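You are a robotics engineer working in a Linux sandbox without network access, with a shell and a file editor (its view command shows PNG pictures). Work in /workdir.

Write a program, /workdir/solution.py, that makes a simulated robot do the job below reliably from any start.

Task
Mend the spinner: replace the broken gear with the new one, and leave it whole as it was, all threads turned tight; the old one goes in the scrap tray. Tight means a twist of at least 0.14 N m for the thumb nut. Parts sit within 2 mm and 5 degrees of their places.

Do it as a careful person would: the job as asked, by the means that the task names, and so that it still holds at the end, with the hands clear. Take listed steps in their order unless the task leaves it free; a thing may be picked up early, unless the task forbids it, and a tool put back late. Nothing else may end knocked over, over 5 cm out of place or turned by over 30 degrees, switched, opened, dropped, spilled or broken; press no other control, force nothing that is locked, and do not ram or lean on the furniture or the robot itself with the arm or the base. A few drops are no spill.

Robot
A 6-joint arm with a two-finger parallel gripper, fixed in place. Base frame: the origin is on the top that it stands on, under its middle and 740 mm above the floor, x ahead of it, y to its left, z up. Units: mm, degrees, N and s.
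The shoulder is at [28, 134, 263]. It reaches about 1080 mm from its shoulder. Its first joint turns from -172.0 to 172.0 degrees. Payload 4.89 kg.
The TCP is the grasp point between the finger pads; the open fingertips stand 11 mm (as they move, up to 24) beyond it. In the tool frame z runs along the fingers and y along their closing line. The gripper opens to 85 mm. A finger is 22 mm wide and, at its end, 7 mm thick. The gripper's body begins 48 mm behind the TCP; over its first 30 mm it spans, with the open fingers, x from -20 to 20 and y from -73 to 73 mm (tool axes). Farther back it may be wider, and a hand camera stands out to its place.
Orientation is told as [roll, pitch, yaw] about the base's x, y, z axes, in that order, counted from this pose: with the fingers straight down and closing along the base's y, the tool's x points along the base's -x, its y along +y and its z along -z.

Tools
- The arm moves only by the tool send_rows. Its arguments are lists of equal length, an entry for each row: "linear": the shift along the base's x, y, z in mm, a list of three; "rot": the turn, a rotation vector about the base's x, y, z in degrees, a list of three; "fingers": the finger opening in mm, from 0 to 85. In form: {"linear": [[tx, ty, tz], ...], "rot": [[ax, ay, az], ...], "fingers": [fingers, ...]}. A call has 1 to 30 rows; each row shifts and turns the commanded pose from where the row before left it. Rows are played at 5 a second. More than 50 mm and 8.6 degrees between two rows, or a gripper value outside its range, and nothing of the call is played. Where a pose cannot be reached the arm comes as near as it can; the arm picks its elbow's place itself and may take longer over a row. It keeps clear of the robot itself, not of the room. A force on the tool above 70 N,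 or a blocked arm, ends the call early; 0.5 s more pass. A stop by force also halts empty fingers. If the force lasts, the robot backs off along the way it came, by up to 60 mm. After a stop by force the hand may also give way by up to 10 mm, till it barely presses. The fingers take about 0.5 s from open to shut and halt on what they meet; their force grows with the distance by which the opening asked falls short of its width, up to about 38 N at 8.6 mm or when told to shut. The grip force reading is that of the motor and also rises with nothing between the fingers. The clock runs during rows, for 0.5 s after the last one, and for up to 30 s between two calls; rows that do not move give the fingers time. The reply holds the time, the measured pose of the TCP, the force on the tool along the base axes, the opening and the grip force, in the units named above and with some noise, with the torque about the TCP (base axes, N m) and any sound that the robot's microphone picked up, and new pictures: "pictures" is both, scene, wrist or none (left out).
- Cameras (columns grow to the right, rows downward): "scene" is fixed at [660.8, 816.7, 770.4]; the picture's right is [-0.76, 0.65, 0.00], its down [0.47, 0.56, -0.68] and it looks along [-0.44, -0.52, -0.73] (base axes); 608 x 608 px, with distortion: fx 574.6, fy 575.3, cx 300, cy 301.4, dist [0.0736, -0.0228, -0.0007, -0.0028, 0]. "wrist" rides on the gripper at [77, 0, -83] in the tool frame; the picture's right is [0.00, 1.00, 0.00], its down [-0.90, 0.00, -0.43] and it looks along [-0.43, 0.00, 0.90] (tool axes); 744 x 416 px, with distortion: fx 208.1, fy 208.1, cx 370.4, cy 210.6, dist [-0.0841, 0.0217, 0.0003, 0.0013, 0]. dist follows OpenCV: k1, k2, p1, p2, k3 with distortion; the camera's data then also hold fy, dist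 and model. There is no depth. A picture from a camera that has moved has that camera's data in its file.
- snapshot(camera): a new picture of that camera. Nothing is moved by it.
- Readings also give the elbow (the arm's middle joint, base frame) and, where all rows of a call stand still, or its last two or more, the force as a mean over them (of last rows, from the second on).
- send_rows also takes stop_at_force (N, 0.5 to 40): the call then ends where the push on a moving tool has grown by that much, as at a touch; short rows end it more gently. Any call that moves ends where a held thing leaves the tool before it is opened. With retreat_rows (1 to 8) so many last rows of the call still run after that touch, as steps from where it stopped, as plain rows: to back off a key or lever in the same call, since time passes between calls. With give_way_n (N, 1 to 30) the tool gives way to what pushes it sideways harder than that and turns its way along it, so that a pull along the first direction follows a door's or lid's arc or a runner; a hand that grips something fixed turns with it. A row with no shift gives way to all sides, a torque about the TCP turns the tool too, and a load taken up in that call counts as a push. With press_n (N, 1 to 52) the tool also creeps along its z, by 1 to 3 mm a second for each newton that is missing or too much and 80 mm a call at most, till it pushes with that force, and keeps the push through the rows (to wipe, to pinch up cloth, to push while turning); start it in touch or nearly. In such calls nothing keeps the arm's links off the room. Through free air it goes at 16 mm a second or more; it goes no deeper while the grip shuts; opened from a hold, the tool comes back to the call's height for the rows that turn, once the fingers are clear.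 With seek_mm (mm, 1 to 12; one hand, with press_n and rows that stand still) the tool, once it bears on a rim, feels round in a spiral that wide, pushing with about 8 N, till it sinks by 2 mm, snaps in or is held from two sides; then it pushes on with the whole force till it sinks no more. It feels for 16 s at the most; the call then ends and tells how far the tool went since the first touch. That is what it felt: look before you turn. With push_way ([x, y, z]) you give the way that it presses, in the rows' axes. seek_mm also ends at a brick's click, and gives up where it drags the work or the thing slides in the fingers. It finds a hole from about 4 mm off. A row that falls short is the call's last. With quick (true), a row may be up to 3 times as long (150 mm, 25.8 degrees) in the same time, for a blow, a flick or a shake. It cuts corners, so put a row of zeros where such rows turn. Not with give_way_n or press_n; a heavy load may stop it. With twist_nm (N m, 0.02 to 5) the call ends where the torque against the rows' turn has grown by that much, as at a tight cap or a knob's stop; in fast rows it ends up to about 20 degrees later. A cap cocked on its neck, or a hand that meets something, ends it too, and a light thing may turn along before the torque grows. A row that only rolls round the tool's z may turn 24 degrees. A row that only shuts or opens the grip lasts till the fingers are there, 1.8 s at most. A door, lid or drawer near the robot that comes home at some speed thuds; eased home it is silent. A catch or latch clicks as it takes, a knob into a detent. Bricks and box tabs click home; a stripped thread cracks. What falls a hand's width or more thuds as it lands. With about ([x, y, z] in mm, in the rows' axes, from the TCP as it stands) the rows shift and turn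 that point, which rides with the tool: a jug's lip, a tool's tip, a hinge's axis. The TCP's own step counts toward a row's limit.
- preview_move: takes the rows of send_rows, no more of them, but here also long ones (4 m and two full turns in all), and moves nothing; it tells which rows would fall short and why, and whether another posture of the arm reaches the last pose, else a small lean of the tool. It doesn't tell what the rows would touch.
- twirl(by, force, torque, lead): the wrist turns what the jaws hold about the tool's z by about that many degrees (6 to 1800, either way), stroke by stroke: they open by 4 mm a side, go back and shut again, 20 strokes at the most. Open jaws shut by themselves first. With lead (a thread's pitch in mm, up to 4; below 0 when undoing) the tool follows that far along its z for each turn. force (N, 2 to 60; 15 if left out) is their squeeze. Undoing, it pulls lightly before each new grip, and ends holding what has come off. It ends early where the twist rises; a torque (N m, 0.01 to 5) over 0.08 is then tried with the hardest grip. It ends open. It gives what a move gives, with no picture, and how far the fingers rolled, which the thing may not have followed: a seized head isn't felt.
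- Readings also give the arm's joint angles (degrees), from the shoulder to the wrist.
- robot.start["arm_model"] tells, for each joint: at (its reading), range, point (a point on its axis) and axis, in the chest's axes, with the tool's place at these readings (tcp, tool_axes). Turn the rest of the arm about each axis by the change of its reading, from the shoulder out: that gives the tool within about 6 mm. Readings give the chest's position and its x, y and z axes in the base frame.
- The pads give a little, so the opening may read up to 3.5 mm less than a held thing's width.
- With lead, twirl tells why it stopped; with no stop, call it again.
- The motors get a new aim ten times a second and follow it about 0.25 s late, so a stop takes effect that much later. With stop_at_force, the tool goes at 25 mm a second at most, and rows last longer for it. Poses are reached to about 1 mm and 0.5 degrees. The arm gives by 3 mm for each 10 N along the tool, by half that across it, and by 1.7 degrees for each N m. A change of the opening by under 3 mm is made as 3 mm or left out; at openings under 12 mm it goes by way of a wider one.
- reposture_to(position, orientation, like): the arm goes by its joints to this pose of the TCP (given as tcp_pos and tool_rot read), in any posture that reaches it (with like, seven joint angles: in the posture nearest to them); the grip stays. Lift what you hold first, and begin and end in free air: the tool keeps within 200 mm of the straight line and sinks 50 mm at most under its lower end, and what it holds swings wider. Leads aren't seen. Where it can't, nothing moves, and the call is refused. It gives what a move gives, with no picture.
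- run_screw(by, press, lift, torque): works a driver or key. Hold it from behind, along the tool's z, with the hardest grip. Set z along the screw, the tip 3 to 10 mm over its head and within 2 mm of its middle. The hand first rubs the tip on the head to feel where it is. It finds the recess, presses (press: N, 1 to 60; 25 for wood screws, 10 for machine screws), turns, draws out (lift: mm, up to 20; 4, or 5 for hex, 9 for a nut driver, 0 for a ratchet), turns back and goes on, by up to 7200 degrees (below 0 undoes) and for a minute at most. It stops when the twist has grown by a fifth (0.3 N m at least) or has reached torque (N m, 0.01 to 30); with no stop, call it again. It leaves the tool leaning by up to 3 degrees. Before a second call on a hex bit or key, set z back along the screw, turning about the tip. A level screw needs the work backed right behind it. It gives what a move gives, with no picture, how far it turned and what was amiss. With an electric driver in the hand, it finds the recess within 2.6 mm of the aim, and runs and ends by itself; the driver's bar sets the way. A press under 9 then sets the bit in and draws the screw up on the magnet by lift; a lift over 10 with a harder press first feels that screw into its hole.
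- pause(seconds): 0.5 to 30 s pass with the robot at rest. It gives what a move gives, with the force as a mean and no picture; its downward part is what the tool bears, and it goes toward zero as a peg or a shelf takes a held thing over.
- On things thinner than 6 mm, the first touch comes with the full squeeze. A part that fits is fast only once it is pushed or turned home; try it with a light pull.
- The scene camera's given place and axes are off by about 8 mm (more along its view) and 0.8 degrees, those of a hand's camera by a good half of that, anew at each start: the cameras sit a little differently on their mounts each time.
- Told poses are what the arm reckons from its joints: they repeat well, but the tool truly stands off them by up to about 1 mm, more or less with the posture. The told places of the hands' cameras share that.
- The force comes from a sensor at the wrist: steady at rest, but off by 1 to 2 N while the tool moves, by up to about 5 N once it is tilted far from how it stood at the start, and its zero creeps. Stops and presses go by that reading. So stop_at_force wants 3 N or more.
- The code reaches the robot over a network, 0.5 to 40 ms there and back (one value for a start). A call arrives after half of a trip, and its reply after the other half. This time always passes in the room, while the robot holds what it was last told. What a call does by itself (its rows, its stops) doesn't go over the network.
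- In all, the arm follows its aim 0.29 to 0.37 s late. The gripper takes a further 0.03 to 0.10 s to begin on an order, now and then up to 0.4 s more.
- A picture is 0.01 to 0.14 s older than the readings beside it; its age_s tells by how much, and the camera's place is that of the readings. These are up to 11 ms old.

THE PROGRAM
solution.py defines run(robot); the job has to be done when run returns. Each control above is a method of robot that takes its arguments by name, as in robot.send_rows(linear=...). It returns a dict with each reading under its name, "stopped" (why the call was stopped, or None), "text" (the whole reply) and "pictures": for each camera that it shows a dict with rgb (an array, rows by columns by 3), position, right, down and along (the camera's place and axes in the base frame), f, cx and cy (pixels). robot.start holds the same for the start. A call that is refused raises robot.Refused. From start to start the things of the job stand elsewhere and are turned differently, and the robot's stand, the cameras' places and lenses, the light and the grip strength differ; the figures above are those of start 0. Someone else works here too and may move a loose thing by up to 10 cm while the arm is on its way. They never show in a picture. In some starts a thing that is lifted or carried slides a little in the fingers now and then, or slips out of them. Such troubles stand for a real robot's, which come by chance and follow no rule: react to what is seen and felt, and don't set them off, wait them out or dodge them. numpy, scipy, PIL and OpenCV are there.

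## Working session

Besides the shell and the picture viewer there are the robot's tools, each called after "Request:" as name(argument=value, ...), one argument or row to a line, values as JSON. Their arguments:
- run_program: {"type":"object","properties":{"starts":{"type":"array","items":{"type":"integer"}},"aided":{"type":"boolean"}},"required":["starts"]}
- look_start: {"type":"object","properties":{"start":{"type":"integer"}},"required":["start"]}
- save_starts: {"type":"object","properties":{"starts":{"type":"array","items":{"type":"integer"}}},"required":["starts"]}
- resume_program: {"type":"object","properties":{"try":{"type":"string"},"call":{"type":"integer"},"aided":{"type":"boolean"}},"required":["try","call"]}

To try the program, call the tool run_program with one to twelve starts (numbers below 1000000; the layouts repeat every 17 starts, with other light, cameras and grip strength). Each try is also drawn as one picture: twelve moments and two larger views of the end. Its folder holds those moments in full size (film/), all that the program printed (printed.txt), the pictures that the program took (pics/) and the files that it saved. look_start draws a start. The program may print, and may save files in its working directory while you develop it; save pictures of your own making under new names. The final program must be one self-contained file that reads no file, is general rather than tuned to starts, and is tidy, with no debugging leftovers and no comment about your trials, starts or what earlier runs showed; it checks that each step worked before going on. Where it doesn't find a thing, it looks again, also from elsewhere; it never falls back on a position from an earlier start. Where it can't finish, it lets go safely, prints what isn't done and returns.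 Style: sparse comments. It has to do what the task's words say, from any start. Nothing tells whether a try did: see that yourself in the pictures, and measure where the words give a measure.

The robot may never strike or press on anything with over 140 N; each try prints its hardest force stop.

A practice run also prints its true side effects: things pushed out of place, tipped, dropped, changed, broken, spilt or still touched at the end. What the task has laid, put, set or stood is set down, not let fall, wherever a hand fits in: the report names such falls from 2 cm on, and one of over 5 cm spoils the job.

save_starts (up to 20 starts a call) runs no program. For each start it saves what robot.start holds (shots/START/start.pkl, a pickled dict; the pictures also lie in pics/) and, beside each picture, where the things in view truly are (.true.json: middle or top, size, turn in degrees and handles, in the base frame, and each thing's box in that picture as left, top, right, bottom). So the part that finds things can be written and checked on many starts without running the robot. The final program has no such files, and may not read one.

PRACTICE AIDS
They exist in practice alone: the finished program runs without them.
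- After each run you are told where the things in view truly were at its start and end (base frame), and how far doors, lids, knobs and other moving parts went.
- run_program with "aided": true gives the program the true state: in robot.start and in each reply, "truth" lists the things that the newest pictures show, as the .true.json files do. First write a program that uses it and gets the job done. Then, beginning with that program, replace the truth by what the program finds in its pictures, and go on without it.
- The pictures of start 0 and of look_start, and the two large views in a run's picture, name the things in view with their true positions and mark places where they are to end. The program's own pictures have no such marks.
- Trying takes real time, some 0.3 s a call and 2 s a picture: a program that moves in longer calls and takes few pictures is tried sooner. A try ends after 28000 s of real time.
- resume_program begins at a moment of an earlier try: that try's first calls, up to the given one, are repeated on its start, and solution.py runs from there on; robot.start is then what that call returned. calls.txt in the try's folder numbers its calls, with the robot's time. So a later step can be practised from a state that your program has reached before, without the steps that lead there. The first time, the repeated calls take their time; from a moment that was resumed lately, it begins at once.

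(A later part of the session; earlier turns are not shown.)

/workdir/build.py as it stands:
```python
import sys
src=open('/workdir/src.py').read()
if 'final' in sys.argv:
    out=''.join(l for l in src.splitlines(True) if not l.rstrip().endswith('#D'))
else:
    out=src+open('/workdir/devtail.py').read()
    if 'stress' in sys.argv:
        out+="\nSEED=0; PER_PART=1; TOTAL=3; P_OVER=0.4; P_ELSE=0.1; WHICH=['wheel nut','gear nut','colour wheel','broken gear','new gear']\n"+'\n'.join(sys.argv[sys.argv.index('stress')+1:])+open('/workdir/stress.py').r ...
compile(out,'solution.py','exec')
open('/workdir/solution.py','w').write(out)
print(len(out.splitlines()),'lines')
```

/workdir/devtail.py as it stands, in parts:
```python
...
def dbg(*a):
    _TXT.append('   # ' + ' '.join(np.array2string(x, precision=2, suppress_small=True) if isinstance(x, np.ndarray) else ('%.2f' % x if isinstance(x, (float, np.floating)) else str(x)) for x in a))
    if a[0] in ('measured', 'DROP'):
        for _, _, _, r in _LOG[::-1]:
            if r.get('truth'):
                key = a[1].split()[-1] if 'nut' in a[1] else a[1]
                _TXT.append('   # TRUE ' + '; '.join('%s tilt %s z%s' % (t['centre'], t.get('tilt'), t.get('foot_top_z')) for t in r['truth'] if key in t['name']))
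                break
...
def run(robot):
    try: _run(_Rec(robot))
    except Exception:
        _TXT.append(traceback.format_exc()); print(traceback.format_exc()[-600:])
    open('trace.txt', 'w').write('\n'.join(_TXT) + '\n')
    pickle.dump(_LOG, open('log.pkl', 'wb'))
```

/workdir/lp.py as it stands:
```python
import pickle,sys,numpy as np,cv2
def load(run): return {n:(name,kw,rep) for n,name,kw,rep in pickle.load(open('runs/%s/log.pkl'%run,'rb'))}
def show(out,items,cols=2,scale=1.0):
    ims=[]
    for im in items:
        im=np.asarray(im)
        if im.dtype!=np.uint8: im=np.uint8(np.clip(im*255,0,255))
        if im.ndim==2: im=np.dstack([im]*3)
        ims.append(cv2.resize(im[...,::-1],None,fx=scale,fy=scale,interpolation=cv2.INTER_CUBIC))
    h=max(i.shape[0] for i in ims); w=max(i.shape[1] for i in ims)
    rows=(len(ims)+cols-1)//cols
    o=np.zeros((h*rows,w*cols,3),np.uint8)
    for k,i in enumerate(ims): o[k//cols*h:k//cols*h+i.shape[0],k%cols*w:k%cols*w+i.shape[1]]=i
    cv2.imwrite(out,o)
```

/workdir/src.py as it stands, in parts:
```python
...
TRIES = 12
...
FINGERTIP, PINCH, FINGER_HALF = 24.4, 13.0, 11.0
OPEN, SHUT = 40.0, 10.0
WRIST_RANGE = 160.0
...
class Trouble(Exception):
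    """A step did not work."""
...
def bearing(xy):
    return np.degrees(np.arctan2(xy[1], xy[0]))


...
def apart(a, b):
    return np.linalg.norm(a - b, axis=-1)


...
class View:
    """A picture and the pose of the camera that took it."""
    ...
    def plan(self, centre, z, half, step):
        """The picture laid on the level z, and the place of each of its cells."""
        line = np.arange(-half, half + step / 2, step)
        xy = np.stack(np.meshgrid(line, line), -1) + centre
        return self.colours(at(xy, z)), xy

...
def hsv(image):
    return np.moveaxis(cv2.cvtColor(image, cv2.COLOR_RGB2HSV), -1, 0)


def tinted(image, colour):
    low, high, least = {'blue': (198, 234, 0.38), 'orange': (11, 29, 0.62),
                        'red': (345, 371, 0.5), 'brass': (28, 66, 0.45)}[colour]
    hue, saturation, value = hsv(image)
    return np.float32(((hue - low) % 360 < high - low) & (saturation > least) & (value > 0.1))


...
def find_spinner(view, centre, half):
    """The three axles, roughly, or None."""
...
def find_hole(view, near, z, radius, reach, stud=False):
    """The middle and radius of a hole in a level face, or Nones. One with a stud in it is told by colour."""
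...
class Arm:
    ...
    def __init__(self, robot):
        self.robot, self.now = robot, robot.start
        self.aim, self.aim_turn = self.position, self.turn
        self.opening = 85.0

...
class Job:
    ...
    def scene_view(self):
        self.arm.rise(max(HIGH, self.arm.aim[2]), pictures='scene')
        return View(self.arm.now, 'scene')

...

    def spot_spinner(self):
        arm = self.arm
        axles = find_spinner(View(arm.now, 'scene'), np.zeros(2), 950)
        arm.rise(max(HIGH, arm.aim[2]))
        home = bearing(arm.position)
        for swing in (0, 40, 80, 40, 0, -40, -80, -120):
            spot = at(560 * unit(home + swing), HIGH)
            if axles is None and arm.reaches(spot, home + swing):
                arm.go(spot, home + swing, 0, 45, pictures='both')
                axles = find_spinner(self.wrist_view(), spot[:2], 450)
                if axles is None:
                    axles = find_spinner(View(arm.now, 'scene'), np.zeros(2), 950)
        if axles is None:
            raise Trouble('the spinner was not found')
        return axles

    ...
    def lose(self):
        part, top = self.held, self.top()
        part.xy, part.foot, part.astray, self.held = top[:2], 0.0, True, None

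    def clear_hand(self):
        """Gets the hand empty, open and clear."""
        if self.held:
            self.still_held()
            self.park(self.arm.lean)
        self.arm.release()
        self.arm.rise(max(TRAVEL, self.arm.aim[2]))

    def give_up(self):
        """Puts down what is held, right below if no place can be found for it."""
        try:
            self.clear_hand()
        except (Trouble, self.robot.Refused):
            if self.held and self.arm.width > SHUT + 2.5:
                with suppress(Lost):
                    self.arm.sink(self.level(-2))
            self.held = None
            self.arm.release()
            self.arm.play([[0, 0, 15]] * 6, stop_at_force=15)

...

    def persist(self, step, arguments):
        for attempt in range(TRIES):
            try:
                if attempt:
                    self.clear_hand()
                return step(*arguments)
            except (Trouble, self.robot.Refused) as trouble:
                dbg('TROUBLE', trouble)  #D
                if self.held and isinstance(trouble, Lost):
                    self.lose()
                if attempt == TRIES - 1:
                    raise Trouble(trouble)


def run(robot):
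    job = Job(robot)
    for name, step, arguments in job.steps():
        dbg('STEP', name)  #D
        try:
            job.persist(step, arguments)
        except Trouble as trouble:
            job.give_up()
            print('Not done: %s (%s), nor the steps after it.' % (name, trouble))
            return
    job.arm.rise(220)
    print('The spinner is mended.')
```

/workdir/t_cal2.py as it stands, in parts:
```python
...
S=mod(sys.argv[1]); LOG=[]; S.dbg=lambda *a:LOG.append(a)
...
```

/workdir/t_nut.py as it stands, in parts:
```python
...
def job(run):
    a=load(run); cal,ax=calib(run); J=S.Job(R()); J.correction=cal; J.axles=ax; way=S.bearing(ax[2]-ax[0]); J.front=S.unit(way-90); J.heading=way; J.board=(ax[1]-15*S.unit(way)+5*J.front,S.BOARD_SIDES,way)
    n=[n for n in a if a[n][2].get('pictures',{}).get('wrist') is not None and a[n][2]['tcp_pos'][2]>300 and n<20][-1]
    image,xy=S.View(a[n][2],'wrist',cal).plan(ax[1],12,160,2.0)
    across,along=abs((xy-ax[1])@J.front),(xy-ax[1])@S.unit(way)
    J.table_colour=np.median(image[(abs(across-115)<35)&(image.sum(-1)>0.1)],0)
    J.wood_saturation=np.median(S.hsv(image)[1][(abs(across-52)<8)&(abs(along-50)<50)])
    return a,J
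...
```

Request:
save_starts(
  starts=[1000,1001,1002,1003,1004,1005,1006,1007,1008,1009,1010,1011,1012,1013,1014,1015,1016,1017,1018,1019],
)

```text
shots/1000: start.pkl, pics/000_scene.true.json, pics/000_wrist.true.json
shots/1001: start.pkl, pics/000_scene.true.json, pics/000_wrist.true.json
shots/1002: start.pkl, pics/000_scene.true.json, pics/000_wrist.true.json
shots/1003: start.pkl, pics/000_scene.true.json, pics/000_wrist.true.json
shots/1004: start.pkl, pics/000_scene.true.json, pics/000_wrist.true.json
shots/1005: start.pkl, pics/000_scene.true.json, pics/000_wrist.true.json
shots/1006: start.pkl, pics/000_scene.true.json, pics/000_wrist.true.json
shots/1007: start.pkl, pics/000_scene.true.json, pics/000_wrist.true.json
shots/1008: start.pkl, pics/000_scene.true.json, pics/000_wrist.true.json
shots/1009: start.pkl, pics/000_scene.true.json, pics/000_wrist.true.json
shots/1010: start.pkl, pics/000_scene.true.json, pics/000_wrist.true.json
shots/1011: start.pkl, pics/000_scene.true.json, pics/000_wrist.true.json
shots/1012: start.pkl, pics/000_scene.true.json, pics/000_wrist.true.json
shots/1013: start.pkl, pics/000_scene.true.json, pics/000_wrist.true.json
shots/1014: start.pkl, pics/000_scene.true.json, pics/000_wrist.true.json
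shots/1015: start.pkl, pics/000_scene.true.json, pics/000_wrist.true.json
shots/1016: start.pkl, pics/000_scene.true.json, pics/000_wrist.true.json
shots/1017: start.pkl, pics/000_scene.true.json, pics/000_wrist.true.json
shots/1018: start.pkl, pics/000_scene.true.json, pics/000_wrist.true.json
shots/1019: start.pkl, pics/000_scene.true.json, pics/000_wrist.true.json
```

Request:
save_starts(
  starts=[1020,1021,1022,1023,1024,1025,1026,1027,1028,1029,1030,1031,1032,1033,1034,1035,1036,1037,1038,1039],
)

```text
shots/1020: start.pkl, pics/000_scene.true.json, pics/000_wrist.true.json
shots/1021: start.pkl, pics/000_scene.true.json, pics/000_wrist.true.json
shots/1022: start.pkl, pics/000_scene.true.json, pics/000_wrist.true.json
shots/1023: start.pkl, pics/000_scene.true.json, pics/000_wrist.true.json
shots/1024: start.pkl, pics/000_scene.true.json, pics/000_wrist.true.json
shots/1025: start.pkl, pics/000_scene.true.json, pics/000_wrist.true.json
shots/1026: start.pkl, pics/000_scene.true.json, pics/000_wrist.true.json
shots/1027: start.pkl, pics/000_scene.true.json, pics/000_wrist.true.json
shots/1028: start.pkl, pics/000_scene.true.json, pics/000_wrist.true.json
shots/1029: start.pkl, pics/000_scene.true.json, pics/000_wrist.true.json
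shots/1030: start.pkl, pics/000_scene.true.json, pics/000_wrist.true.json
shots/1031: start.pkl, pics/000_scene.true.json, pics/000_wrist.true.json
shots/1032: start.pkl, pics/000_scene.true.json, pics/000_wrist.true.json
shots/1033: start.pkl, pics/000_scene.true.json, pics/000_wrist.true.json
shots/1034: start.pkl, pics/000_scene.true.json, pics/000_wrist.true.json
shots/1035: start.pkl, pics/000_scene.true.json, pics/000_wrist.true.json
shots/1036: start.pkl, pics/000_scene.true.json, pics/000_wrist.true.json
shots/1037: start.pkl, pics/000_scene.true.json, pics/000_wrist.true.json
shots/1038: start.pkl, pics/000_scene.true.json, pics/000_wrist.true.json
shots/1039: start.pkl, pics/000_scene.true.json, pics/000_wrist.true.json
```

Request:
save_starts(
  starts=[1040,1041,1042,1043,1044,1045,1046,1047,1048,1049,1050,1051,1052,1053,1054,1055,1056,1057,1058,1059],
)

```text
shots/1040: start.pkl, pics/000_scene.true.json, pics/000_wrist.true.json
shots/1041: start.pkl, pics/000_scene.true.json, pics/000_wrist.true.json
shots/1042: start.pkl, pics/000_scene.true.json, pics/000_wrist.true.json
shots/1043: start.pkl, pics/000_scene.true.json, pics/000_wrist.true.json
shots/1044: start.pkl, pics/000_scene.true.json, pics/000_wrist.true.json
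shots/1045: start.pkl, pics/000_scene.true.json, pics/000_wrist.true.json
shots/1046: start.pkl, pics/000_scene.true.json, pics/000_wrist.true.json
shots/1047: start.pkl, pics/000_scene.true.json, pics/000_wrist.true.json
shots/1048: start.pkl, pics/000_scene.true.json, pics/000_wrist.true.json
shots/1049: start.pkl, pics/000_scene.true.json, pics/000_wrist.true.json
shots/1050: start.pkl, pics/000_scene.true.json, pics/000_wrist.true.json
shots/1051: start.pkl, pics/000_scene.true.json, pics/000_wrist.true.json
shots/1052: start.pkl, pics/000_scene.true.json, pics/000_wrist.true.json
shots/1053: start.pkl, pics/000_scene.true.json, pics/000_wrist.true.json
shots/1054: start.pkl, pics/000_scene.true.json, pics/000_wrist.true.json
shots/1055: start.pkl, pics/000_scene.true.json, pics/000_wrist.true.json
shots/1056: start.pkl, pics/000_scene.true.json, pics/000_wrist.true.json
shots/1057: start.pkl, pics/000_scene.true.json, pics/000_wrist.true.json
shots/1058: start.pkl, pics/000_scene.true.json, pics/000_wrist.true.json
shots/1059: start.pkl, pics/000_scene.true.json, pics/000_wrist.true.json
```

Request:
save_starts(
  starts=[1060,1061,1062,1063,1064,1065,1066,1067,1068,1069,1070,1071,1072,1073,1074,1075,1076,1077,1078,1079],
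)

```text
shots/1060: start.pkl, pics/000_scene.true.json, pics/000_wrist.true.json
shots/1061: start.pkl, pics/000_scene.true.json, pics/000_wrist.true.json
start 1062: the simulator could not run this start; take another
shots/1063: start.pkl, pics/000_scene.true.json, pics/000_wrist.true.json
shots/1064: start.pkl, pics/000_scene.true.json, pics/000_wrist.true.json
shots/1065: start.pkl, pics/000_scene.true.json, pics/000_wrist.true.json
shots/1066: start.pkl, pics/000_scene.true.json, pics/000_wrist.true.json
shots/1067: start.pkl, pics/000_scene.true.json, pics/000_wrist.true.json
shots/1068: start.pkl, pics/000_scene.true.json, pics/000_wrist.true.json
shots/1069: start.pkl, pics/000_scene.true.json, pics/000_wrist.true.json
shots/1070: start.pkl, pics/000_scene.true.json, pics/000_wrist.true.json
shots/1071: start.pkl, pics/000_scene.true.json, pics/000_wrist.true.json
shots/1072: start.pkl, pics/000_scene.true.json, pics/000_wrist.true.json
shots/1073: start.pkl, pics/000_scene.true.json, pics/000_wrist.true.json
shots/1074: start.pkl, pics/000_scene.true.json, pics/000_wrist.true.json
shots/1075: start.pkl, pics/000_scene.true.json, pics/000_wrist.true.json
shots/1076: start.pkl, pics/000_scene.true.json, pics/000_wrist.true.json
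shots/1077: start.pkl, pics/000_scene.true.json, pics/000_wrist.true.json
shots/1078: start.pkl, pics/000_scene.true.json, pics/000_wrist.true.json
shots/1079: start.pkl, pics/000_scene.true.json, pics/000_wrist.true.json
```

Request:
save_starts(
  starts=[1080,1081,1082,1083,1084,1085,1086,1087,1088,1089,1090,1091,1092,1093,1094,1095,1096,1097,1098,1099],
)

```text
shots/1080: start.pkl, pics/000_scene.true.json, pics/000_wrist.true.json
shots/1081: start.pkl, pics/000_scene.true.json, pics/000_wrist.true.json
shots/1082: start.pkl, pics/000_scene.true.json, pics/000_wrist.true.json
shots/1083: start.pkl, pics/000_scene.true.json, pics/000_wrist.true.json
shots/1084: start.pkl, pics/000_scene.true.json, pics/000_wrist.true.json
shots/1085: start.pkl, pics/000_scene.true.json, pics/000_wrist.true.json
shots/1086: start.pkl, pics/000_scene.true.json, pics/000_wrist.true.json
shots/1087: start.pkl, pics/000_scene.true.json, pics/000_wrist.true.json
shots/1088: start.pkl, pics/000_scene.true.json, pics/000_wrist.true.json
shots/1089: start.pkl, pics/000_scene.true.json, pics/000_wrist.true.json
shots/1090: start.pkl, pics/000_scene.true.json, pics/000_wrist.true.json
shots/1091: start.pkl, pics/000_scene.true.json, pics/000_wrist.true.json
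shots/1092: start.pkl, pics/000_scene.true.json, pics/000_wrist.true.json
shots/1093: start.pkl, pics/000_scene.true.json, pics/000_wrist.true.json
shots/1094: start.pkl, pics/000_scene.true.json, pics/000_wrist.true.json
shots/1095: start.pkl, pics/000_scene.true.json, pics/000_wrist.true.json
shots/1096: start.pkl, pics/000_scene.true.json, pics/000_wrist.true.json
shots/1097: start.pkl, pics/000_scene.true.json, pics/000_wrist.true.json
shots/1098: start.pkl, pics/000_scene.true.json, pics/000_wrist.true.json
shots/1099: start.pkl, pics/000_scene.true.json, pics/000_wrist.true.json
```

```bash
cd /workdir; python3 build.py >/dev/null; cat > t_light.py <<'E'
import pickle,json,glob,numpy as np,cv2,solution as S
from lp import show
S.dbg=lambda *a:None
def one(n):
    st=pickle.load(open('shots/%d/start.pkl'%n,'rb')); T={}
    for cam in ('scene','wrist'):
        for t in json.load(open('shots/%d/pics/000_%s.true.json'%(n,cam)))['things']: T[t['name']]=t
    out={'n':n}
    c=np.array(T['crank gear']['centre'][:2]); w=np.array(T['colour wheel']['centre'][:2]); way=(w-c)/np.linalg.norm(w-c); front=np.array([way[1],-way[0]])
    out['c']=c; out['way']=S.bearing(way); out['new']=T.get('new gear',{}).get('centre'); out['tray']=T.get('scrap tray',{}).get('centre'); out['leaf']=T.get('leaflet',{}).get('centre'); out['tcp']=st['tcp_pos']
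    for cam in ('scene','wrist'):
        v=S.View(st,cam); im,xy=v.plan(c+20*way,0,200,2.0); ac=(xy-c)@front; al=(xy-c)@way
        m=(abs(ac-140)<50)&(abs(al-60)<120)&(im.sum(-1)>0.3)
        out[cam]=np.median(im[m],0) if m.sum()>1500 else None
        im,xy=v.plan(c,28,60,2.0); r=S.apart(xy,c); m=(r>25)&(r<45)&(im.sum(-1)>0.1)
        out[cam+'blue']=np.median(im[m],0) if m.sum()>600 else None
    ax=S.find_spinner(S.View(st,'scene'),np.zeros(2),950); out['found']=None if ax is None else float(S.apart(ax[0],c))
    return out
if __name__=='__main__':
    from multiprocessing import Pool
    R=Pool(6).map(one,sorted(int(p.split('/')[1]) for p in glob.glob('shots/*/start.pkl')))
    pickle.dump(R,open('light.pkl','wb'))
    for cam in ('scene','wrist'):
        A=[(r['n'],*np.log(r[cam][[0,2]]/r[cam][1]),r[cam].mean()) for r in R if r[cam] is not None]; A=np.array(A)
        print(cam,len(A),'table log R/G, B/G, mean: pct',np.round(np.percentile(A[:,1:],[0,5,50,95,100],axis=0),2).T.tolist())
        w=A[np.argsort(A[:,1]-A[:,2])]; print(' coolest',w[:5,0],'warmest',w[-5:,0],'darkest',A[np.argsort(A[:,3])][:4,0],'brightest',A[np.argsort(A[:,3])][-4:,0])
        B=np.array([S.hsv(np.float32(r[cam+'blue'])[None,None])[:,0,0] for r in R if r[cam+'blue'] is not None]); print(' blue',np.round(np.percentile(B,[0,5,50,95,100],axis=0),2).T.tolist())
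    print('scene not found',[r['n'] for r in R if r['found'] is None],'far',[(r['n'],round(r['found'])) for r in R if r['found'] and r['found']>60])
    for r in R:
        if r['n']%17==9 or r['n']%17==0: print(r['n'],r['c'],round(r['way']),r['new'],r['tray'],r['leaf'],r['tcp'])
E
python3 t_light.py
```

```text
scene 116 table log R/G, B/G, mean: pct [[-0.0, 0.04, 0.11, 0.18, 0.24], [0.09, 0.11, 0.19, 0.27, 0.31], [0.5, 0.54, 0.66, 0.81, 0.84]]
 coolest [1029.    8. 1007. 1077. 1060.] warmest [1046. 1054.    4. 1030. 1055.] darkest [1050. 1004. 1046.   13.] brightest [1056. 1069. 1035.    5.]
 blue [[195.2, 210.8, 217.52, 221.78, 271.8], [0.22, 0.47, 0.67, 0.74, 0.76], [0.25, 0.39, 0.52, 0.68, 0.78]]
wrist 112 table log R/G, B/G, mean: pct [[0.0, 0.03, 0.11, 0.17, 0.23], [0.03, 0.09, 0.19, 0.26, 0.29], [0.17, 0.52, 0.69, 0.84, 0.89]]
 coolest [   8. 1070. 1027. 1029. 1021.] warmest [1011. 1071.    2. 1099. 1054.] darkest [1.099e+03 1.000e+00 1.004e+03 1.047e+03] brightest [1060. 1028.   15. 1019.]
 blue [[4.08, 213.17, 218.57, 224.44, 350.26], [0.11, 0.22, 0.63, 0.69, 0.71], [0.11, 0.26, 0.54, 0.7, 0.75]]
scene not found [] far []
0 [130. 475.] 90 [277.0, 539.0, 19.0] [299.0, 256.0, 15.0] None [444.8, 229.5, 265.1]
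9 [ 315. -428.] -45 [64.0, -337.0, 19.0] [198.0, -240.0, 15.0] [446.0, -179.0, 133.0] [491.8, -79.9, 292.6]
1003 [130. 475.] 90 [277.0, 539.0, 19.0] [299.0, 256.0, 15.0] [-86.0, 438.0, 133.0] [262.5, 500.7, 311.7]
1012 [ 315. -428.] -45 [64.0, -337.0, 19.0] None [446.0, -179.0, 133.0] [529.0, -93.3, 281.0]
1020 [130. 475.] 90 [277.0, 539.0, 19.0] [299.0, 256.0, 15.0] None [493.3, 399.8, 342.2]
1029 [ 315. -428.] -45 [64.0, -337.0, 19.0] None None [-4.8, -627.1, 334.3]
1037 [130. 475.] 90 [277.0, 539.0, 19.0] None [-86.0, 438.0, 133.0] [-205.0, 504.1, 344.9]
1046 [ 315. -428.] -45 [64.0, -337.0, 19.0] [198.0, -240.0, 15.0] [446.0, -179.0, 133.0] [308.3, -469.8, 344.3]
1054 [130. 475.] 90 [277.0, 539.0, 19.0] [299.0, 256.0, 15.0] None [329.9, 317.3, 346.0]
1063 [ 315. -428.] -45 [64.0, -337.0, 19.0] None None [-27.3, -559.8, 309.0]
1071 [130. 475.] 90 [277.0, 539.0, 19.0] None [-86.0, 438.0, 133.0] [-39.7, 450.4, 326.2]
1080 [ 315. -428.] -45 [64.0, -337.0, 19.0] [198.0, -240.0, 15.0] None [120.8, -547.9, 293.6]
1088 [130. 475.] 90 [277.0, 539.0, 19.0] None [-86.0, 438.0, 133.0] [227.3, 567.7, 362.0]
1097 [ 315. -428.] -45 [64.0, -337.0, 19.0] [198.0, -240.0, 15.0] [446.0, -179.0, 133.0] [380.3, -417.1, 348.4]
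```

```bash
cd /workdir && python3 - <<'E'
s=open('src.py').read()
old=s[s.index("    def spot_spinner(self):"):s.index("        home = bearing(arm.position)")]
new='''    def spot_spinner(self):
        arm = self.arm
        arm.opening = WIDE
        axles = find_spinner(self.scene_view(), np.zeros(2), 950)
'''
s=s.replace(old,new)
s=s.replace("OPEN, SHUT = 40.0, 10.0","WIDE, OPEN, SHUT = 85.0, 40.0, 10.0").replace("self.opening = 85.0","self.opening = WIDE")
old=s[s.index("    def persist(self, step, arguments):"):s.index("def run(robot):")]
new='''    def persist(self, step, arguments):
        for attempt in range(TRIES):
            try:
                if attempt:
                    self.clear_hand()
                return step(*arguments)
            except Exception as trouble:
                dbg('TROUBLE', trouble, '' if isinstance(trouble, Trouble) else traceback.format_exc())  #D
                if self.held and isinstance(trouble, Lost):
                    self.lose()
                if attempt == TRIES - 1:
                    raise Trouble(trouble)


'''
s=s.replace(old,new)
s=s.replace("""        except (Trouble, self.robot.Refused):
            if self.held and""","""        except Exception:
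            if self.held and""")
s=s.replace("""    low, high, least = {'blue': (198, 234, 0.38), 'orange': (11, 29, 0.62),
                        'red': (345, 371, 0.5), 'brass': (28, 66, 0.45)}[colour]""","""    low, high, least = {'blue': (196, 240, 0.38), 'orange': (11, 29, 0.62), 'red': (345, 371, 0.5)}[colour]""")
open('src.py','w').write(s)
E
python3 build.py; python3 t_light.py | grep "not found"; python3 t_cal2.py src.py 'runs/01[2379]_*' 3
```

```text
1224 lines
scene not found [] far []
144 sets; seen histogram [2, 0, 0, 0, 0, 0, 0, 0, 0, 0, 0, 0, 0, 0, 0, 0, 1, 0, 2, 31, 105, 3]
('012_start2', 1006, 'FAIL', 0, 9, 9)
('012_start5', 1008, 'ok', 16, np.float64(0.21), np.float64(0.7))
('019_start2', 1042, 'no spinner', 0, 9, 9)
```

Request:
run_program(
  starts=[1054,1071,1011,1070,1027,1019,1028,1060,1004,1047,1029,2],
  aided=true,
)

```text
start 1054: the program ran to its end; ended at 962 s after 466 calls; force stops 0; side effects: none; picture: runs/025_start1054/film.png
truly, at the start (base frame, mm): crank gear middle [130.0, 475.0, 33.0], turned 90.0 degrees; new gear middle [277.0, 539.0, 19.0], turned -7.0 degrees; colour wheel middle [130.0, 603.0, 33.0], turned 90.0 degrees; thumb nut middle [130.0, 475.0, 59.0], turned 90.0 degrees; thumb nut middle [130.0, 548.0, 59.0], turned 90.0 degrees; thumb nut middle [130.0, 603.0, 59.0], turned 90.0 degrees; broken gear middle [130.0, 548.0, 33.0], turned 90.0 degrees; scrap tray top [299.0, 256.0, 4.0], turned -174.0 degrees; scrap tray middle [299.0, 256.0, 15.0], turned -174.0 degrees
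truly, at the end (base frame, mm): crank gear middle [130.0, 475.0, 33.0], turned 90.0 degrees; new gear middle [130.0, 548.0, 33.0], turned -1.0 degrees; colour wheel middle [130.0, 603.0, 33.0], turned 90.0 degrees; thumb nut middle [130.0, 475.0, 59.0], turned 90.0 degrees; thumb nut middle [130.0, 548.0, 59.0], turned -9.0 degrees; thumb nut middle [130.0, 603.0, 59.0], turned 19.0 degrees; broken gear middle [299.0, 256.0, 23.0], turned 90.0 degrees; scrap tray top [299.0, 256.0, 4.0], turned -174.0 degrees; leaflet middle [-86.0, 438.0, 133.0], turned 84.0 degrees; scrap tray middle [299.0, 256.0, 15.0], turned -174.0 degrees
The spinner is mended.

start 1071: the program ran to its end; ended at 733 s after 351 calls; force stops 0; side effects: none; picture: runs/025_start1071/film.png
truly, at the start (base frame, mm): crank gear middle [130.0, 475.0, 33.0], turned 90.0 degrees; new gear middle [277.0, 539.0, 19.0], turned -7.0 degrees; colour wheel middle [130.0, 603.0, 33.0], turned 90.0 degrees; thumb nut middle [130.0, 475.0, 59.0], turned 90.0 degrees; thumb nut middle [130.0, 548.0, 59.0], turned 90.0 degrees; thumb nut middle [130.0, 603.0, 59.0], turned 90.0 degrees; broken gear middle [130.0, 548.0, 33.0], turned 90.0 degrees; scrap tray top [299.0, 256.0, 4.0], turned -174.0 degrees; leaflet middle [-86.0, 438.0, 133.0], turned 84.0 degrees
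truly, at the end (base frame, mm): crank gear middle [130.0, 475.0, 33.0], turned 90.0 degrees; new gear middle [130.0, 548.0, 33.0], turned -1.0 degrees; colour wheel middle [130.0, 603.0, 33.0], turned 90.0 degrees; thumb nut middle [130.0, 475.0, 59.0], turned 90.0 degrees; thumb nut middle [130.0, 548.0, 59.0], turned 34.0 degrees; thumb nut middle [130.0, 603.0, 59.0], turned 30.0 degrees; broken gear middle [300.0, 254.0, 23.0], turned 90.0 degrees; scrap tray top [299.0, 256.0, 4.0], turned -174.0 degrees; leaflet middle [-86.0, 438.0, 133.0], turned 84.0 degrees; scrap tray middle [299.0, 256.0, 15.0], turned -174.0 degrees
The spinner is mended.

start 1011: the program ran to its end; ended at 652 s after 313 calls; force stops 0; side effects: none; picture: runs/025_start1011/film.png
truly, at the start (base frame, mm): crank gear middle [492.0, -322.0, 33.0], turned -45.0 degrees; new gear middle [314.0, -345.0, 19.0], turned 173.0 degrees; colour wheel middle [582.0, -412.0, 33.0], turned -45.0 degrees; thumb nut middle [492.0, -322.0, 59.0], turned -45.0 degrees; thumb nut middle [543.0, -373.0, 59.0], turned -45.0 degrees; thumb nut middle [582.0, -412.0, 59.0], turned -45.0 degrees; broken gear middle [543.0, -373.0, 33.0], turned -45.0 degrees; scrap tray top [375.0, -134.0, 4.0], turned -41.0 degrees; leaflet middle [621.0, -14.0, 133.0], turned -37.0 degrees; scrap tray middle [375.0, -134.0, 15.0], turned -41.0 degrees
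truly, at the end (base frame, mm): crank gear middle [492.0, -322.0, 33.0], turned -45.0 degrees; new gear middle [543.0, -373.0, 33.0], turned -165.0 degrees; colour wheel middle [582.0, -412.0, 33.0], turned -45.0 degrees; thumb nut middle [492.0, -322.0, 59.0], turned -45.0 degrees; thumb nut middle [543.0, -373.0, 59.0], turned -117.0 degrees; thumb nut middle [582.0, -412.0, 59.0], turned -117.0 degrees; broken gear middle [375.0, -134.0, 23.0], turned -45.0 degrees; scrap tray top [375.0, -134.0, 4.0], turned -41.0 degrees; scrap tray middle [375.0, -134.0, 15.0], turned -41.0 degrees; leaflet middle [621.0, -14.0, 133.0], turned -37.0 degrees
The spinner is mended.

start 1070: the program ran to its end; ended at 726 s after 354 calls; force stops 0; side effects: none; picture: runs/025_start1070/film.png
truly, at the start (base frame, mm): crank gear middle [130.0, 575.0, 33.0], turned 90.0 degrees; new gear middle [241.0, 387.0, 19.0], turned -79.0 degrees; colour wheel middle [130.0, 703.0, 33.0], turned 90.0 degrees; thumb nut middle [130.0, 575.0, 59.0], turned 90.0 degrees; thumb nut middle [130.0, 648.0, 59.0], turned 90.0 degrees; thumb nut middle [130.0, 703.0, 59.0], turned 90.0 degrees; broken gear middle [130.0, 648.0, 33.0], turned 90.0 degrees; scrap tray top [80.0, 360.0, 4.0], turned 94.0 degrees; scrap tray middle [80.0, 360.0, 15.0], turned 94.0 degrees
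truly, at the end (base frame, mm): crank gear middle [130.0, 575.0, 33.0], turned 90.0 degrees; new gear middle [130.0, 648.0, 33.0], turned -60.0 degrees; colour wheel middle [130.0, 703.0, 33.0], turned 90.0 degrees; thumb nut middle [130.0, 575.0, 59.0], turned 90.0 degrees; thumb nut middle [130.0, 648.0, 59.0], turned 30.0 degrees; thumb nut middle [130.0, 703.0, 59.0], turned 24.0 degrees; broken gear middle [81.0, 359.0, 23.0], turned 94.0 degrees; scrap tray top [80.0, 360.0, 4.0], turned 94.0 degrees; leaflet middle [-129.0, 592.0, 133.0], turned 99.0 degrees; scrap tray middle [80.0, 360.0, 15.0], turned 94.0 degrees
The spinner is mended.

start 1027: the program ran to its end; ended at 709 s after 324 calls; force stops 0; side effects: none; picture: runs/025_start1027/film.png
truly, at the start (base frame, mm): crank gear middle [80.0, 575.0, 33.0], turned 90.0 degrees; new gear middle [167.0, 322.0, 19.0], turned 150.0 degrees; colour wheel middle [80.0, 703.0, 33.0], turned 90.0 degrees; thumb nut middle [80.0, 575.0, 59.0], turned 90.0 degrees; thumb nut middle [80.0, 648.0, 59.0], turned 90.0 degrees; thumb nut middle [80.0, 703.0, 59.0], turned 90.0 degrees; broken gear middle [80.0, 648.0, 33.0], turned 90.0 degrees; scrap tray top [30.0, 360.0, 4.0], turned 94.0 degrees; leaflet middle [-183.0, 426.0, 133.0], turned 95.0 degrees; scrap tray middle [30.0, 360.0, 15.0], turned 94.0 degrees
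truly, at the end (base frame, mm): crank gear middle [80.0, 575.0, 33.0], turned 90.0 degrees; new gear middle [80.0, 648.0, 33.0], turned 150.0 degrees; colour wheel middle [80.0, 703.0, 33.0], turned 89.0 degrees; thumb nut middle [80.0, 575.0, 59.0], turned 90.0 degrees; thumb nut middle [80.0, 648.0, 59.0], turned 17.0 degrees; thumb nut middle [80.0, 703.0, 59.0], turned 16.0 degrees; broken gear middle [30.0, 360.0, 23.0], turned 90.0 degrees; scrap tray top [30.0, 360.0, 4.0], turned 94.0 degrees; leaflet middle [-183.0, 426.0, 133.0], turned 95.0 degrees; scrap tray middle [30.0, 360.0, 15.0], turned 94.0 degrees
The spinner is mended.

start 1019: the program ran to its end; ended at 671 s after 322 calls; force stops 0; side effects: none; picture: runs/025_start1019/film.png
truly, at the start (base frame, mm): crank gear middle [130.0, 575.0, 33.0], turned 90.0 degrees; new gear middle [241.0, 387.0, 19.0], turned -79.0 degrees; colour wheel middle [130.0, 703.0, 33.0], turned 90.0 degrees; thumb nut middle [130.0, 575.0, 59.0], turned 90.0 degrees; thumb nut middle [130.0, 648.0, 59.0], turned 90.0 degrees; thumb nut middle [130.0, 703.0, 59.0], turned 90.0 degrees; broken gear middle [130.0, 648.0, 33.0], turned 90.0 degrees; scrap tray top [80.0, 360.0, 4.0], turned 94.0 degrees; scrap tray middle [80.0, 360.0, 15.0], turned 94.0 degrees
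truly, at the end (base frame, mm): crank gear middle [130.0, 575.0, 33.0], turned 90.0 degrees; new gear middle [130.0, 648.0, 33.0], turned -59.0 degrees; colour wheel middle [130.0, 702.0, 33.0], turned 90.0 degrees; thumb nut middle [130.0, 575.0, 59.0], turned 90.0 degrees; thumb nut middle [130.0, 648.0, 59.0], turned 19.0 degrees; thumb nut middle [130.0, 703.0, 59.0], turned 17.0 degrees; broken gear middle [80.0, 360.0, 23.0], turned 90.0 degrees; scrap tray top [80.0, 360.0, 4.0], turned 94.0 degrees; leaflet middle [-129.0, 592.0, 133.0], turned 99.0 degrees; scrap tray middle [80.0, 360.0, 15.0], turned 94.0 degrees
The spinner is mended.

start 1028: the program ran to its end; ended at 696 s after 337 calls; force stops 0; side effects: none; picture: runs/025_start1028/film.png
truly, at the start (base frame, mm): crank gear middle [492.0, -322.0, 33.0], turned -45.0 degrees; new gear middle [314.0, -345.0, 19.0], turned 173.0 degrees; colour wheel middle [582.0, -412.0, 33.0], turned -45.0 degrees; thumb nut middle [492.0, -322.0, 59.0], turned -45.0 degrees; thumb nut middle [543.0, -373.0, 59.0], turned -45.0 degrees; thumb nut middle [582.0, -412.0, 59.0], turned -45.0 degrees; broken gear middle [543.0, -373.0, 33.0], turned -45.0 degrees; scrap tray top [375.0, -134.0, 4.0], turned -41.0 degrees; leaflet middle [621.0, -14.0, 133.0], turned -37.0 degrees; scrap tray middle [375.0, -134.0, 15.0], turned -41.0 degrees
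truly, at the end (base frame, mm): crank gear middle [492.0, -322.0, 33.0], turned -45.0 degrees; new gear middle [543.0, -373.0, 33.0], turned -165.0 degrees; colour wheel middle [582.0, -412.0, 33.0], turned -45.0 degrees; thumb nut middle [492.0, -322.0, 59.0], turned -45.0 degrees; thumb nut middle [543.0, -373.0, 59.0], turned -118.0 degrees; thumb nut middle [582.0, -412.0, 59.0], turned -117.0 degrees; broken gear middle [374.0, -134.0, 23.0], turned -46.0 degrees; scrap tray top [375.0, -134.0, 4.0], turned -41.0 degrees; scrap tray middle [375.0, -134.0, 15.0], turned -41.0 degrees; leaflet middle [621.0, -14.0, 133.0], turned -37.0 degrees
The spinner is mended.

start 1060: the program ran to its end; ended at 674 s after 315 calls; force stops 0; side effects: none; picture: runs/025_start1060/film.png
truly, at the start (base frame, mm): crank gear middle [130.0, 575.0, 33.0], turned 90.0 degrees; new gear middle [227.0, 435.0, 19.0], turned -116.0 degrees; colour wheel middle [130.0, 703.0, 33.0], turned 90.0 degrees; thumb nut middle [130.0, 575.0, 59.0], turned 90.0 degrees; thumb nut middle [130.0, 648.0, 59.0], turned 90.0 degrees; thumb nut middle [130.0, 703.0, 59.0], turned 90.0 degrees; broken gear middle [130.0, 648.0, 33.0], turned 90.0 degrees; scrap tray top [80.0, 360.0, 4.0], turned 94.0 degrees; leaflet middle [-167.0, 416.0, 133.0], turned 82.0 degrees; scrap tray middle [80.0, 360.0, 15.0], turned 94.0 degrees
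truly, at the end (base frame, mm): crank gear middle [130.0, 575.0, 33.0], turned 90.0 degrees; new gear middle [130.0, 648.0, 33.0], turned -120.0 degrees; colour wheel middle [130.0, 703.0, 33.0], turned 90.0 degrees; thumb nut middle [130.0, 575.0, 59.0], turned 90.0 degrees; thumb nut middle [130.0, 648.0, 59.0], turned 32.0 degrees; thumb nut middle [130.0, 703.0, 59.0], turned 31.0 degrees; broken gear middle [80.0, 359.0, 23.0], turned 90.0 degrees; scrap tray top [80.0, 360.0, 4.0], turned 94.0 degrees; scrap tray middle [80.0, 360.0, 15.0], turned 94.0 degrees; leaflet middle [-167.0, 416.0, 133.0], turned 82.0 degrees
The spinner is mended.

start 1004: the program ran to its end; ended at 1366 s after 664 calls; force stops 0; side effects: none; picture: runs/025_start1004/film.png
truly, at the start (base frame, mm): crank gear middle [428.0, 386.0, 33.0], turned 45.0 degrees; new gear middle [452.0, 214.0, 19.0], turned -66.0 degrees; colour wheel middle [518.0, 476.0, 33.0], turned 45.0 degrees; thumb nut middle [428.0, 386.0, 59.0], turned 45.0 degrees; thumb nut middle [479.0, 437.0, 59.0], turned 45.0 degrees; thumb nut middle [518.0, 476.0, 59.0], turned 45.0 degrees; broken gear middle [479.0, 437.0, 33.0], turned 45.0 degrees; scrap tray top [240.0, 269.0, 4.0], turned 49.0 degrees; scrap tray middle [240.0, 269.0, 15.0], turned 49.0 degrees
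truly, at the end (base frame, mm): crank gear middle [428.0, 386.0, 33.0], turned 44.0 degrees; new gear middle [479.0, 437.0, 33.0], turned -73.0 degrees; colour wheel middle [518.0, 476.0, 33.0], turned 45.0 degrees; thumb nut middle [428.0, 386.0, 59.0], turned 45.0 degrees; thumb nut middle [479.0, 437.0, 59.0], turned 150.0 degrees; thumb nut middle [518.0, 476.0, 59.0], turned -29.0 degrees; broken gear middle [240.0, 269.0, 23.0], turned 45.0 degrees; scrap tray top [240.0, 269.0, 4.0], turned 49.0 degrees; scrap tray middle [240.0, 269.0, 15.0], turned 49.0 degrees; leaflet middle [132.0, 445.0, 133.0], turned 42.0 degrees
The spinner is mended.

start 1047: the program ran to its end; ended at 707 s after 329 calls; force stops 0; side effects: none; picture: runs/025_start1047/film.png
truly, at the start (base frame, mm): crank gear middle [492.0, -322.0, 33.0], turned -45.0 degrees; new gear middle [276.0, -248.0, 19.0], turned -60.0 degrees; colour wheel middle [582.0, -412.0, 33.0], turned -45.0 degrees; thumb nut middle [492.0, -322.0, 59.0], turned -45.0 degrees; thumb nut middle [543.0, -373.0, 59.0], turned -45.0 degrees; thumb nut middle [582.0, -412.0, 59.0], turned -45.0 degrees; broken gear middle [543.0, -373.0, 33.0], turned -45.0 degrees; scrap tray top [375.0, -134.0, 4.0], turned -41.0 degrees
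truly, at the end (base frame, mm): crank gear middle [491.0, -322.0, 33.0], turned -45.0 degrees; new gear middle [543.0, -373.0, 33.0], turned -46.0 degrees; colour wheel middle [582.0, -412.0, 33.0], turned -45.0 degrees; thumb nut middle [492.0, -322.0, 59.0], turned -45.0 degrees; thumb nut middle [543.0, -373.0, 59.0], turned -117.0 degrees; thumb nut middle [582.0, -412.0, 59.0], turned -165.0 degrees; broken gear middle [374.0, -134.0, 23.0], turned -45.0 degrees; scrap tray top [375.0, -134.0, 4.0], turned -41.0 degrees; leaflet middle [591.0, -40.0, 133.0], turned -57.0 degrees; scrap tray middle [375.0, -134.0, 15.0], turned -41.0 degrees
The spinner is mended.

start 1029: the program ran to its end; ended at 709 s after 370 calls; force stops 0; side effects: none; picture: runs/025_start1029/film.png
truly, at the start (base frame, mm): crank gear middle [315.0, -428.0, 33.0], turned -45.0 degrees; new gear middle [64.0, -337.0, 19.0], turned 104.0 degrees; colour wheel middle [405.0, -518.0, 33.0], turned -45.0 degrees; thumb nut middle [315.0, -428.0, 59.0], turned -45.0 degrees; thumb nut middle [366.0, -479.0, 59.0], turned -45.0 degrees; thumb nut middle [405.0, -518.0, 59.0], turned -45.0 degrees; broken gear middle [366.0, -479.0, 33.0], turned -45.0 degrees; scrap tray top [198.0, -240.0, 4.0], turned -41.0 degrees
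truly, at the end (base frame, mm): crank gear middle [315.0, -428.0, 33.0], turned -45.0 degrees; new gear middle [366.0, -480.0, 33.0], turned 105.0 degrees; colour wheel middle [405.0, -518.0, 33.0], turned -45.0 degrees; thumb nut middle [315.0, -428.0, 59.0], turned -45.0 degrees; thumb nut middle [366.0, -479.0, 59.0], turned -94.0 degrees; thumb nut middle [405.0, -518.0, 59.0], turned -96.0 degrees; broken gear middle [196.0, -239.0, 23.0], turned -45.0 degrees; scrap tray top [198.0, -240.0, 4.0], turned -41.0 degrees; leaflet middle [446.0, -179.0, 133.0], turned -34.0 degrees; scrap tray middle [198.0, -240.0, 15.0], turned -41.0 degrees
The spinner is mended.

start 2: the program ran to its end; ended at 714 s after 333 calls; force stops 0; side effects: none; picture: runs/025_start2/film.png
truly, at the start (base frame, mm): crank gear middle [130.0, 575.0, 33.0], turned 90.0 degrees; new gear middle [255.0, 363.0, 19.0], turned -115.0 degrees; colour wheel middle [130.0, 703.0, 33.0], turned 90.0 degrees; thumb nut middle [130.0, 575.0, 59.0], turned 90.0 degrees; thumb nut middle [130.0, 648.0, 59.0], turned 90.0 degrees; thumb nut middle [130.0, 703.0, 59.0], turned 90.0 degrees; broken gear middle [130.0, 648.0, 33.0], turned 90.0 degrees; scrap tray top [80.0, 360.0, 4.0], turned 94.0 degrees
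truly, at the end (base frame, mm): crank gear middle [130.0, 575.0, 33.0], turned 90.0 degrees; new gear middle [130.0, 648.0, 33.0], turned -120.0 degrees; colour wheel middle [130.0, 703.0, 33.0], turned 90.0 degrees; thumb nut middle [130.0, 575.0, 59.0], turned 90.0 degrees; thumb nut middle [130.0, 648.0, 59.0], turned 19.0 degrees; thumb nut middle [130.0, 703.0, 59.0], turned 18.0 degrees; broken gear middle [80.0, 360.0, 23.0], turned 90.0 degrees; scrap tray top [80.0, 360.0, 4.0], turned 94.0 degrees; leaflet middle [-177.0, 503.0, 133.0], turned 80.0 degrees; scrap tray middle [80.0, 360.0, 15.0], turned 94.0 degrees
The spinner is mended.
```

```bash
cd /workdir; cp src.py src_v5.py; cat > ev.sh <<'E'
#!/bin/bash
for d in "$@"; do echo "== $d"; awk '{ if ($1+0>0) n=$1+0; if ($0 ~ /# (TROUBLE|DROP|measured|TRUE|side)/) print n, $0 }' $d/trace.txt | sed 's/\[[^]]*, 59.0\] tilt 0 z\[52.0, 66.0\];\?//g; s/  */ /g; s/\.0\b//g' | cut -c1-140; done
E
chmod +x ev.sh; ./ev.sh runs/025_*
```

```text
== runs/025_start1004
165 # TROUBLE the new gear could not be gripped 
175 # measured new gear [396.66 184.14] foot 2.00 tilt 1.02 -34.44 score 2.62
175 # TRUE [398, 184, 19] tilt 0 z[0, 38]
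212 # TROUBLE a part slipped out 
220 # measured gear nut [406.13 504.65] foot -5.00 tilt 0.00 0.00 score 3.16
220 # TRUE [406, 505, 7] tilt 180 z[0, 14]; [333, 442, 7] tilt 0 z[0, 14]
234 # TROUBLE the gear nut does not find its stud 
265 # TROUBLE the gear nut does not find its stud 
297 # TROUBLE the gear nut does not find its stud 
321 # TROUBLE the gear nut does not find its stud 
354 # TROUBLE the gear nut does not find its stud 
379 # TROUBLE the gear nut does not find its stud 
408 # TROUBLE the gear nut does not find its stud 
439 # TROUBLE the gear nut does not find its stud 
462 # TROUBLE the gear nut does not find its stud 
495 # measured gear nut [549.93 309.98] foot -1.00 tilt 180.00 0.00 score 3.11
495 # TRUE [550, 310, 7] tilt 180 z[0, 14]; [333, 442, 7] tilt 0 z[0, 14]
513 # side [12.53 37.86] 30.22
513 # measured gear nut [520.54 303.36] foot -0.50 tilt 90.00 -136.34 score 1.92
513 # TRUE [522, 304, 13] tilt 90 z[-2, 28]; [333, 442, 7] tilt 0 z[0, 14]
529 # measured gear nut [501.37 284.94] foot -2.00 tilt 0.00 -136.34 score 3.12
529 # TRUE [502, 285, 7] tilt 0 z[0, 14]; [333, 442, 7] tilt 0 z[0, 14]
== runs/025_start1011
== runs/025_start1019
== runs/025_start1027
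== runs/025_start1028
256 # TROUBLE the wheel nut could not be gripped 
266 # measured wheel nut [ 599.13 -198.54] foot -2.00 tilt 0.00 0.00 score 3.13
266 # TRUE [599, -198, 7] tilt 0 z[0, 14]
== runs/025_start1029
210 # measured new gear [ 290.84 -589.38] foot 1.99 tilt 1.80 -23.63 score 2.65
210 # TRUE [291, -589, 19] tilt 0 z[0, 38]
== runs/025_start1047
165 # TROUBLE the new gear could not be gripped 
175 # measured new gear [ 296.46 -334.68] foot 1.99 tilt 1.79 -40.23 score 2.64
175 # TRUE [297, -335, 19] tilt 0 z[0, 38]
== runs/025_start1054
222 # TROUBLE a part slipped out 
232 # measured gear nut [ 12.66 326.24] foot -8.00 tilt 0.00 0.00 score 3.08
232 # TRUE [13, 325, 7] tilt 180 z[0, 14]; [18, 688, 7] tilt 0 z[0, 14]
259 # measured gear nut [254.92 477.86] foot -6.50 tilt 0.00 0.00 score 3.04
259 # TRUE [255, 478, 7] tilt 180 z[0, 14]; [18, 688, 7] tilt 0 z[0, 14]
271 # TROUBLE the gear nut could not be gripped 
281 # measured gear nut [243.04 417.15] foot -8.00 tilt 0.00 0.00 score 3.03
281 # TRUE [243, 416, 7] tilt 180 z[0, 14]; [18, 688, 7] tilt 0 z[0, 14]
300 # TROUBLE the gear nut does not find its stud 
322 # TROUBLE the gear nut slid in the fingers 
339 # TROUBLE a part slipped out 
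347 # measured gear nut [243.82 425.95] foot -3.50 tilt 0.00 0.00 score 3.09
347 # TRUE [243, 425, 7] tilt 0 z[0, 14]; [18, 688, 7] tilt 0 z[0, 14]
== runs/025_start1060
== runs/025_start1070
168 # TROUBLE the new gear slid in the fingers 
185 # TROUBLE the new gear slid in the fingers 
== runs/025_start1071
== runs/025_start2
163 # TROUBLE the new gear could not be gripped 
173 # measured new gear [246.21 445.47] foot 3.49 tilt 1.41 63.06 score 2.69
173 # TRUE [246, 446, 19] tilt 0 z[0, 38]
```

```bash
cd /workdir && python3 build.py >/dev/null; cat > t_inv.py <<'E'
from t_nut import *
def closeups(run):
    a,J=job(run); out=[]
    for n in a:
        r=a[n][2]
        if r.get('pictures',{}).get('wrist') is None or abs(r['tcp_pos'][2]-48.4)>1.5 or r['gripper_width']<35: continue
        for t in r['truth']:
            if t['name']=='thumb nut' and S.apart(np.array(t['centre'][:2]),np.array(r['tcp_pos'][:2]))<4 and t['centre'][2]<10:
                v=S.View(r,'wrist',J.correction); h,size=S.find_hole(v,np.array(r['tcp_pos'][:2]),14,3.3,5)
                out.append((run,n,t['tilt'],v,h,size,J))
    return out
if __name__=='__main__':
    ims=[]
    for run in ('025_start1004','025_start1054','017_start0','019_start7','012_start5','025_start1019'):
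        c=closeups(run); pick=[x for x in c if x[2]>90][:2]+[x for x in c if x[2]<90][:1]
        for run,n,tilt,v,h,size,J in pick:
            print(run,n,tilt,size); im,_=v.plan(h,14,26,0.25); ims.append(im)
    show('pics/fp.png',ims,6,1.0)
E
python3 t_inv.py
```

```text
025_start1004 224 180 3.410929
025_start1004 247 180 3.386373
025_start1004 209 0 3.12713
025_start1054 263 180 3.6095128
025_start1054 285 180 3.2936893
025_start1054 219 0 2.9606705
017_start0 317 180 3.7145085
017_start0 211 0 3.0102193
019_start7 197 0 3.0173454
012_start5 203 0 2.9682252
025_start1019 203 0 3.1081262
```

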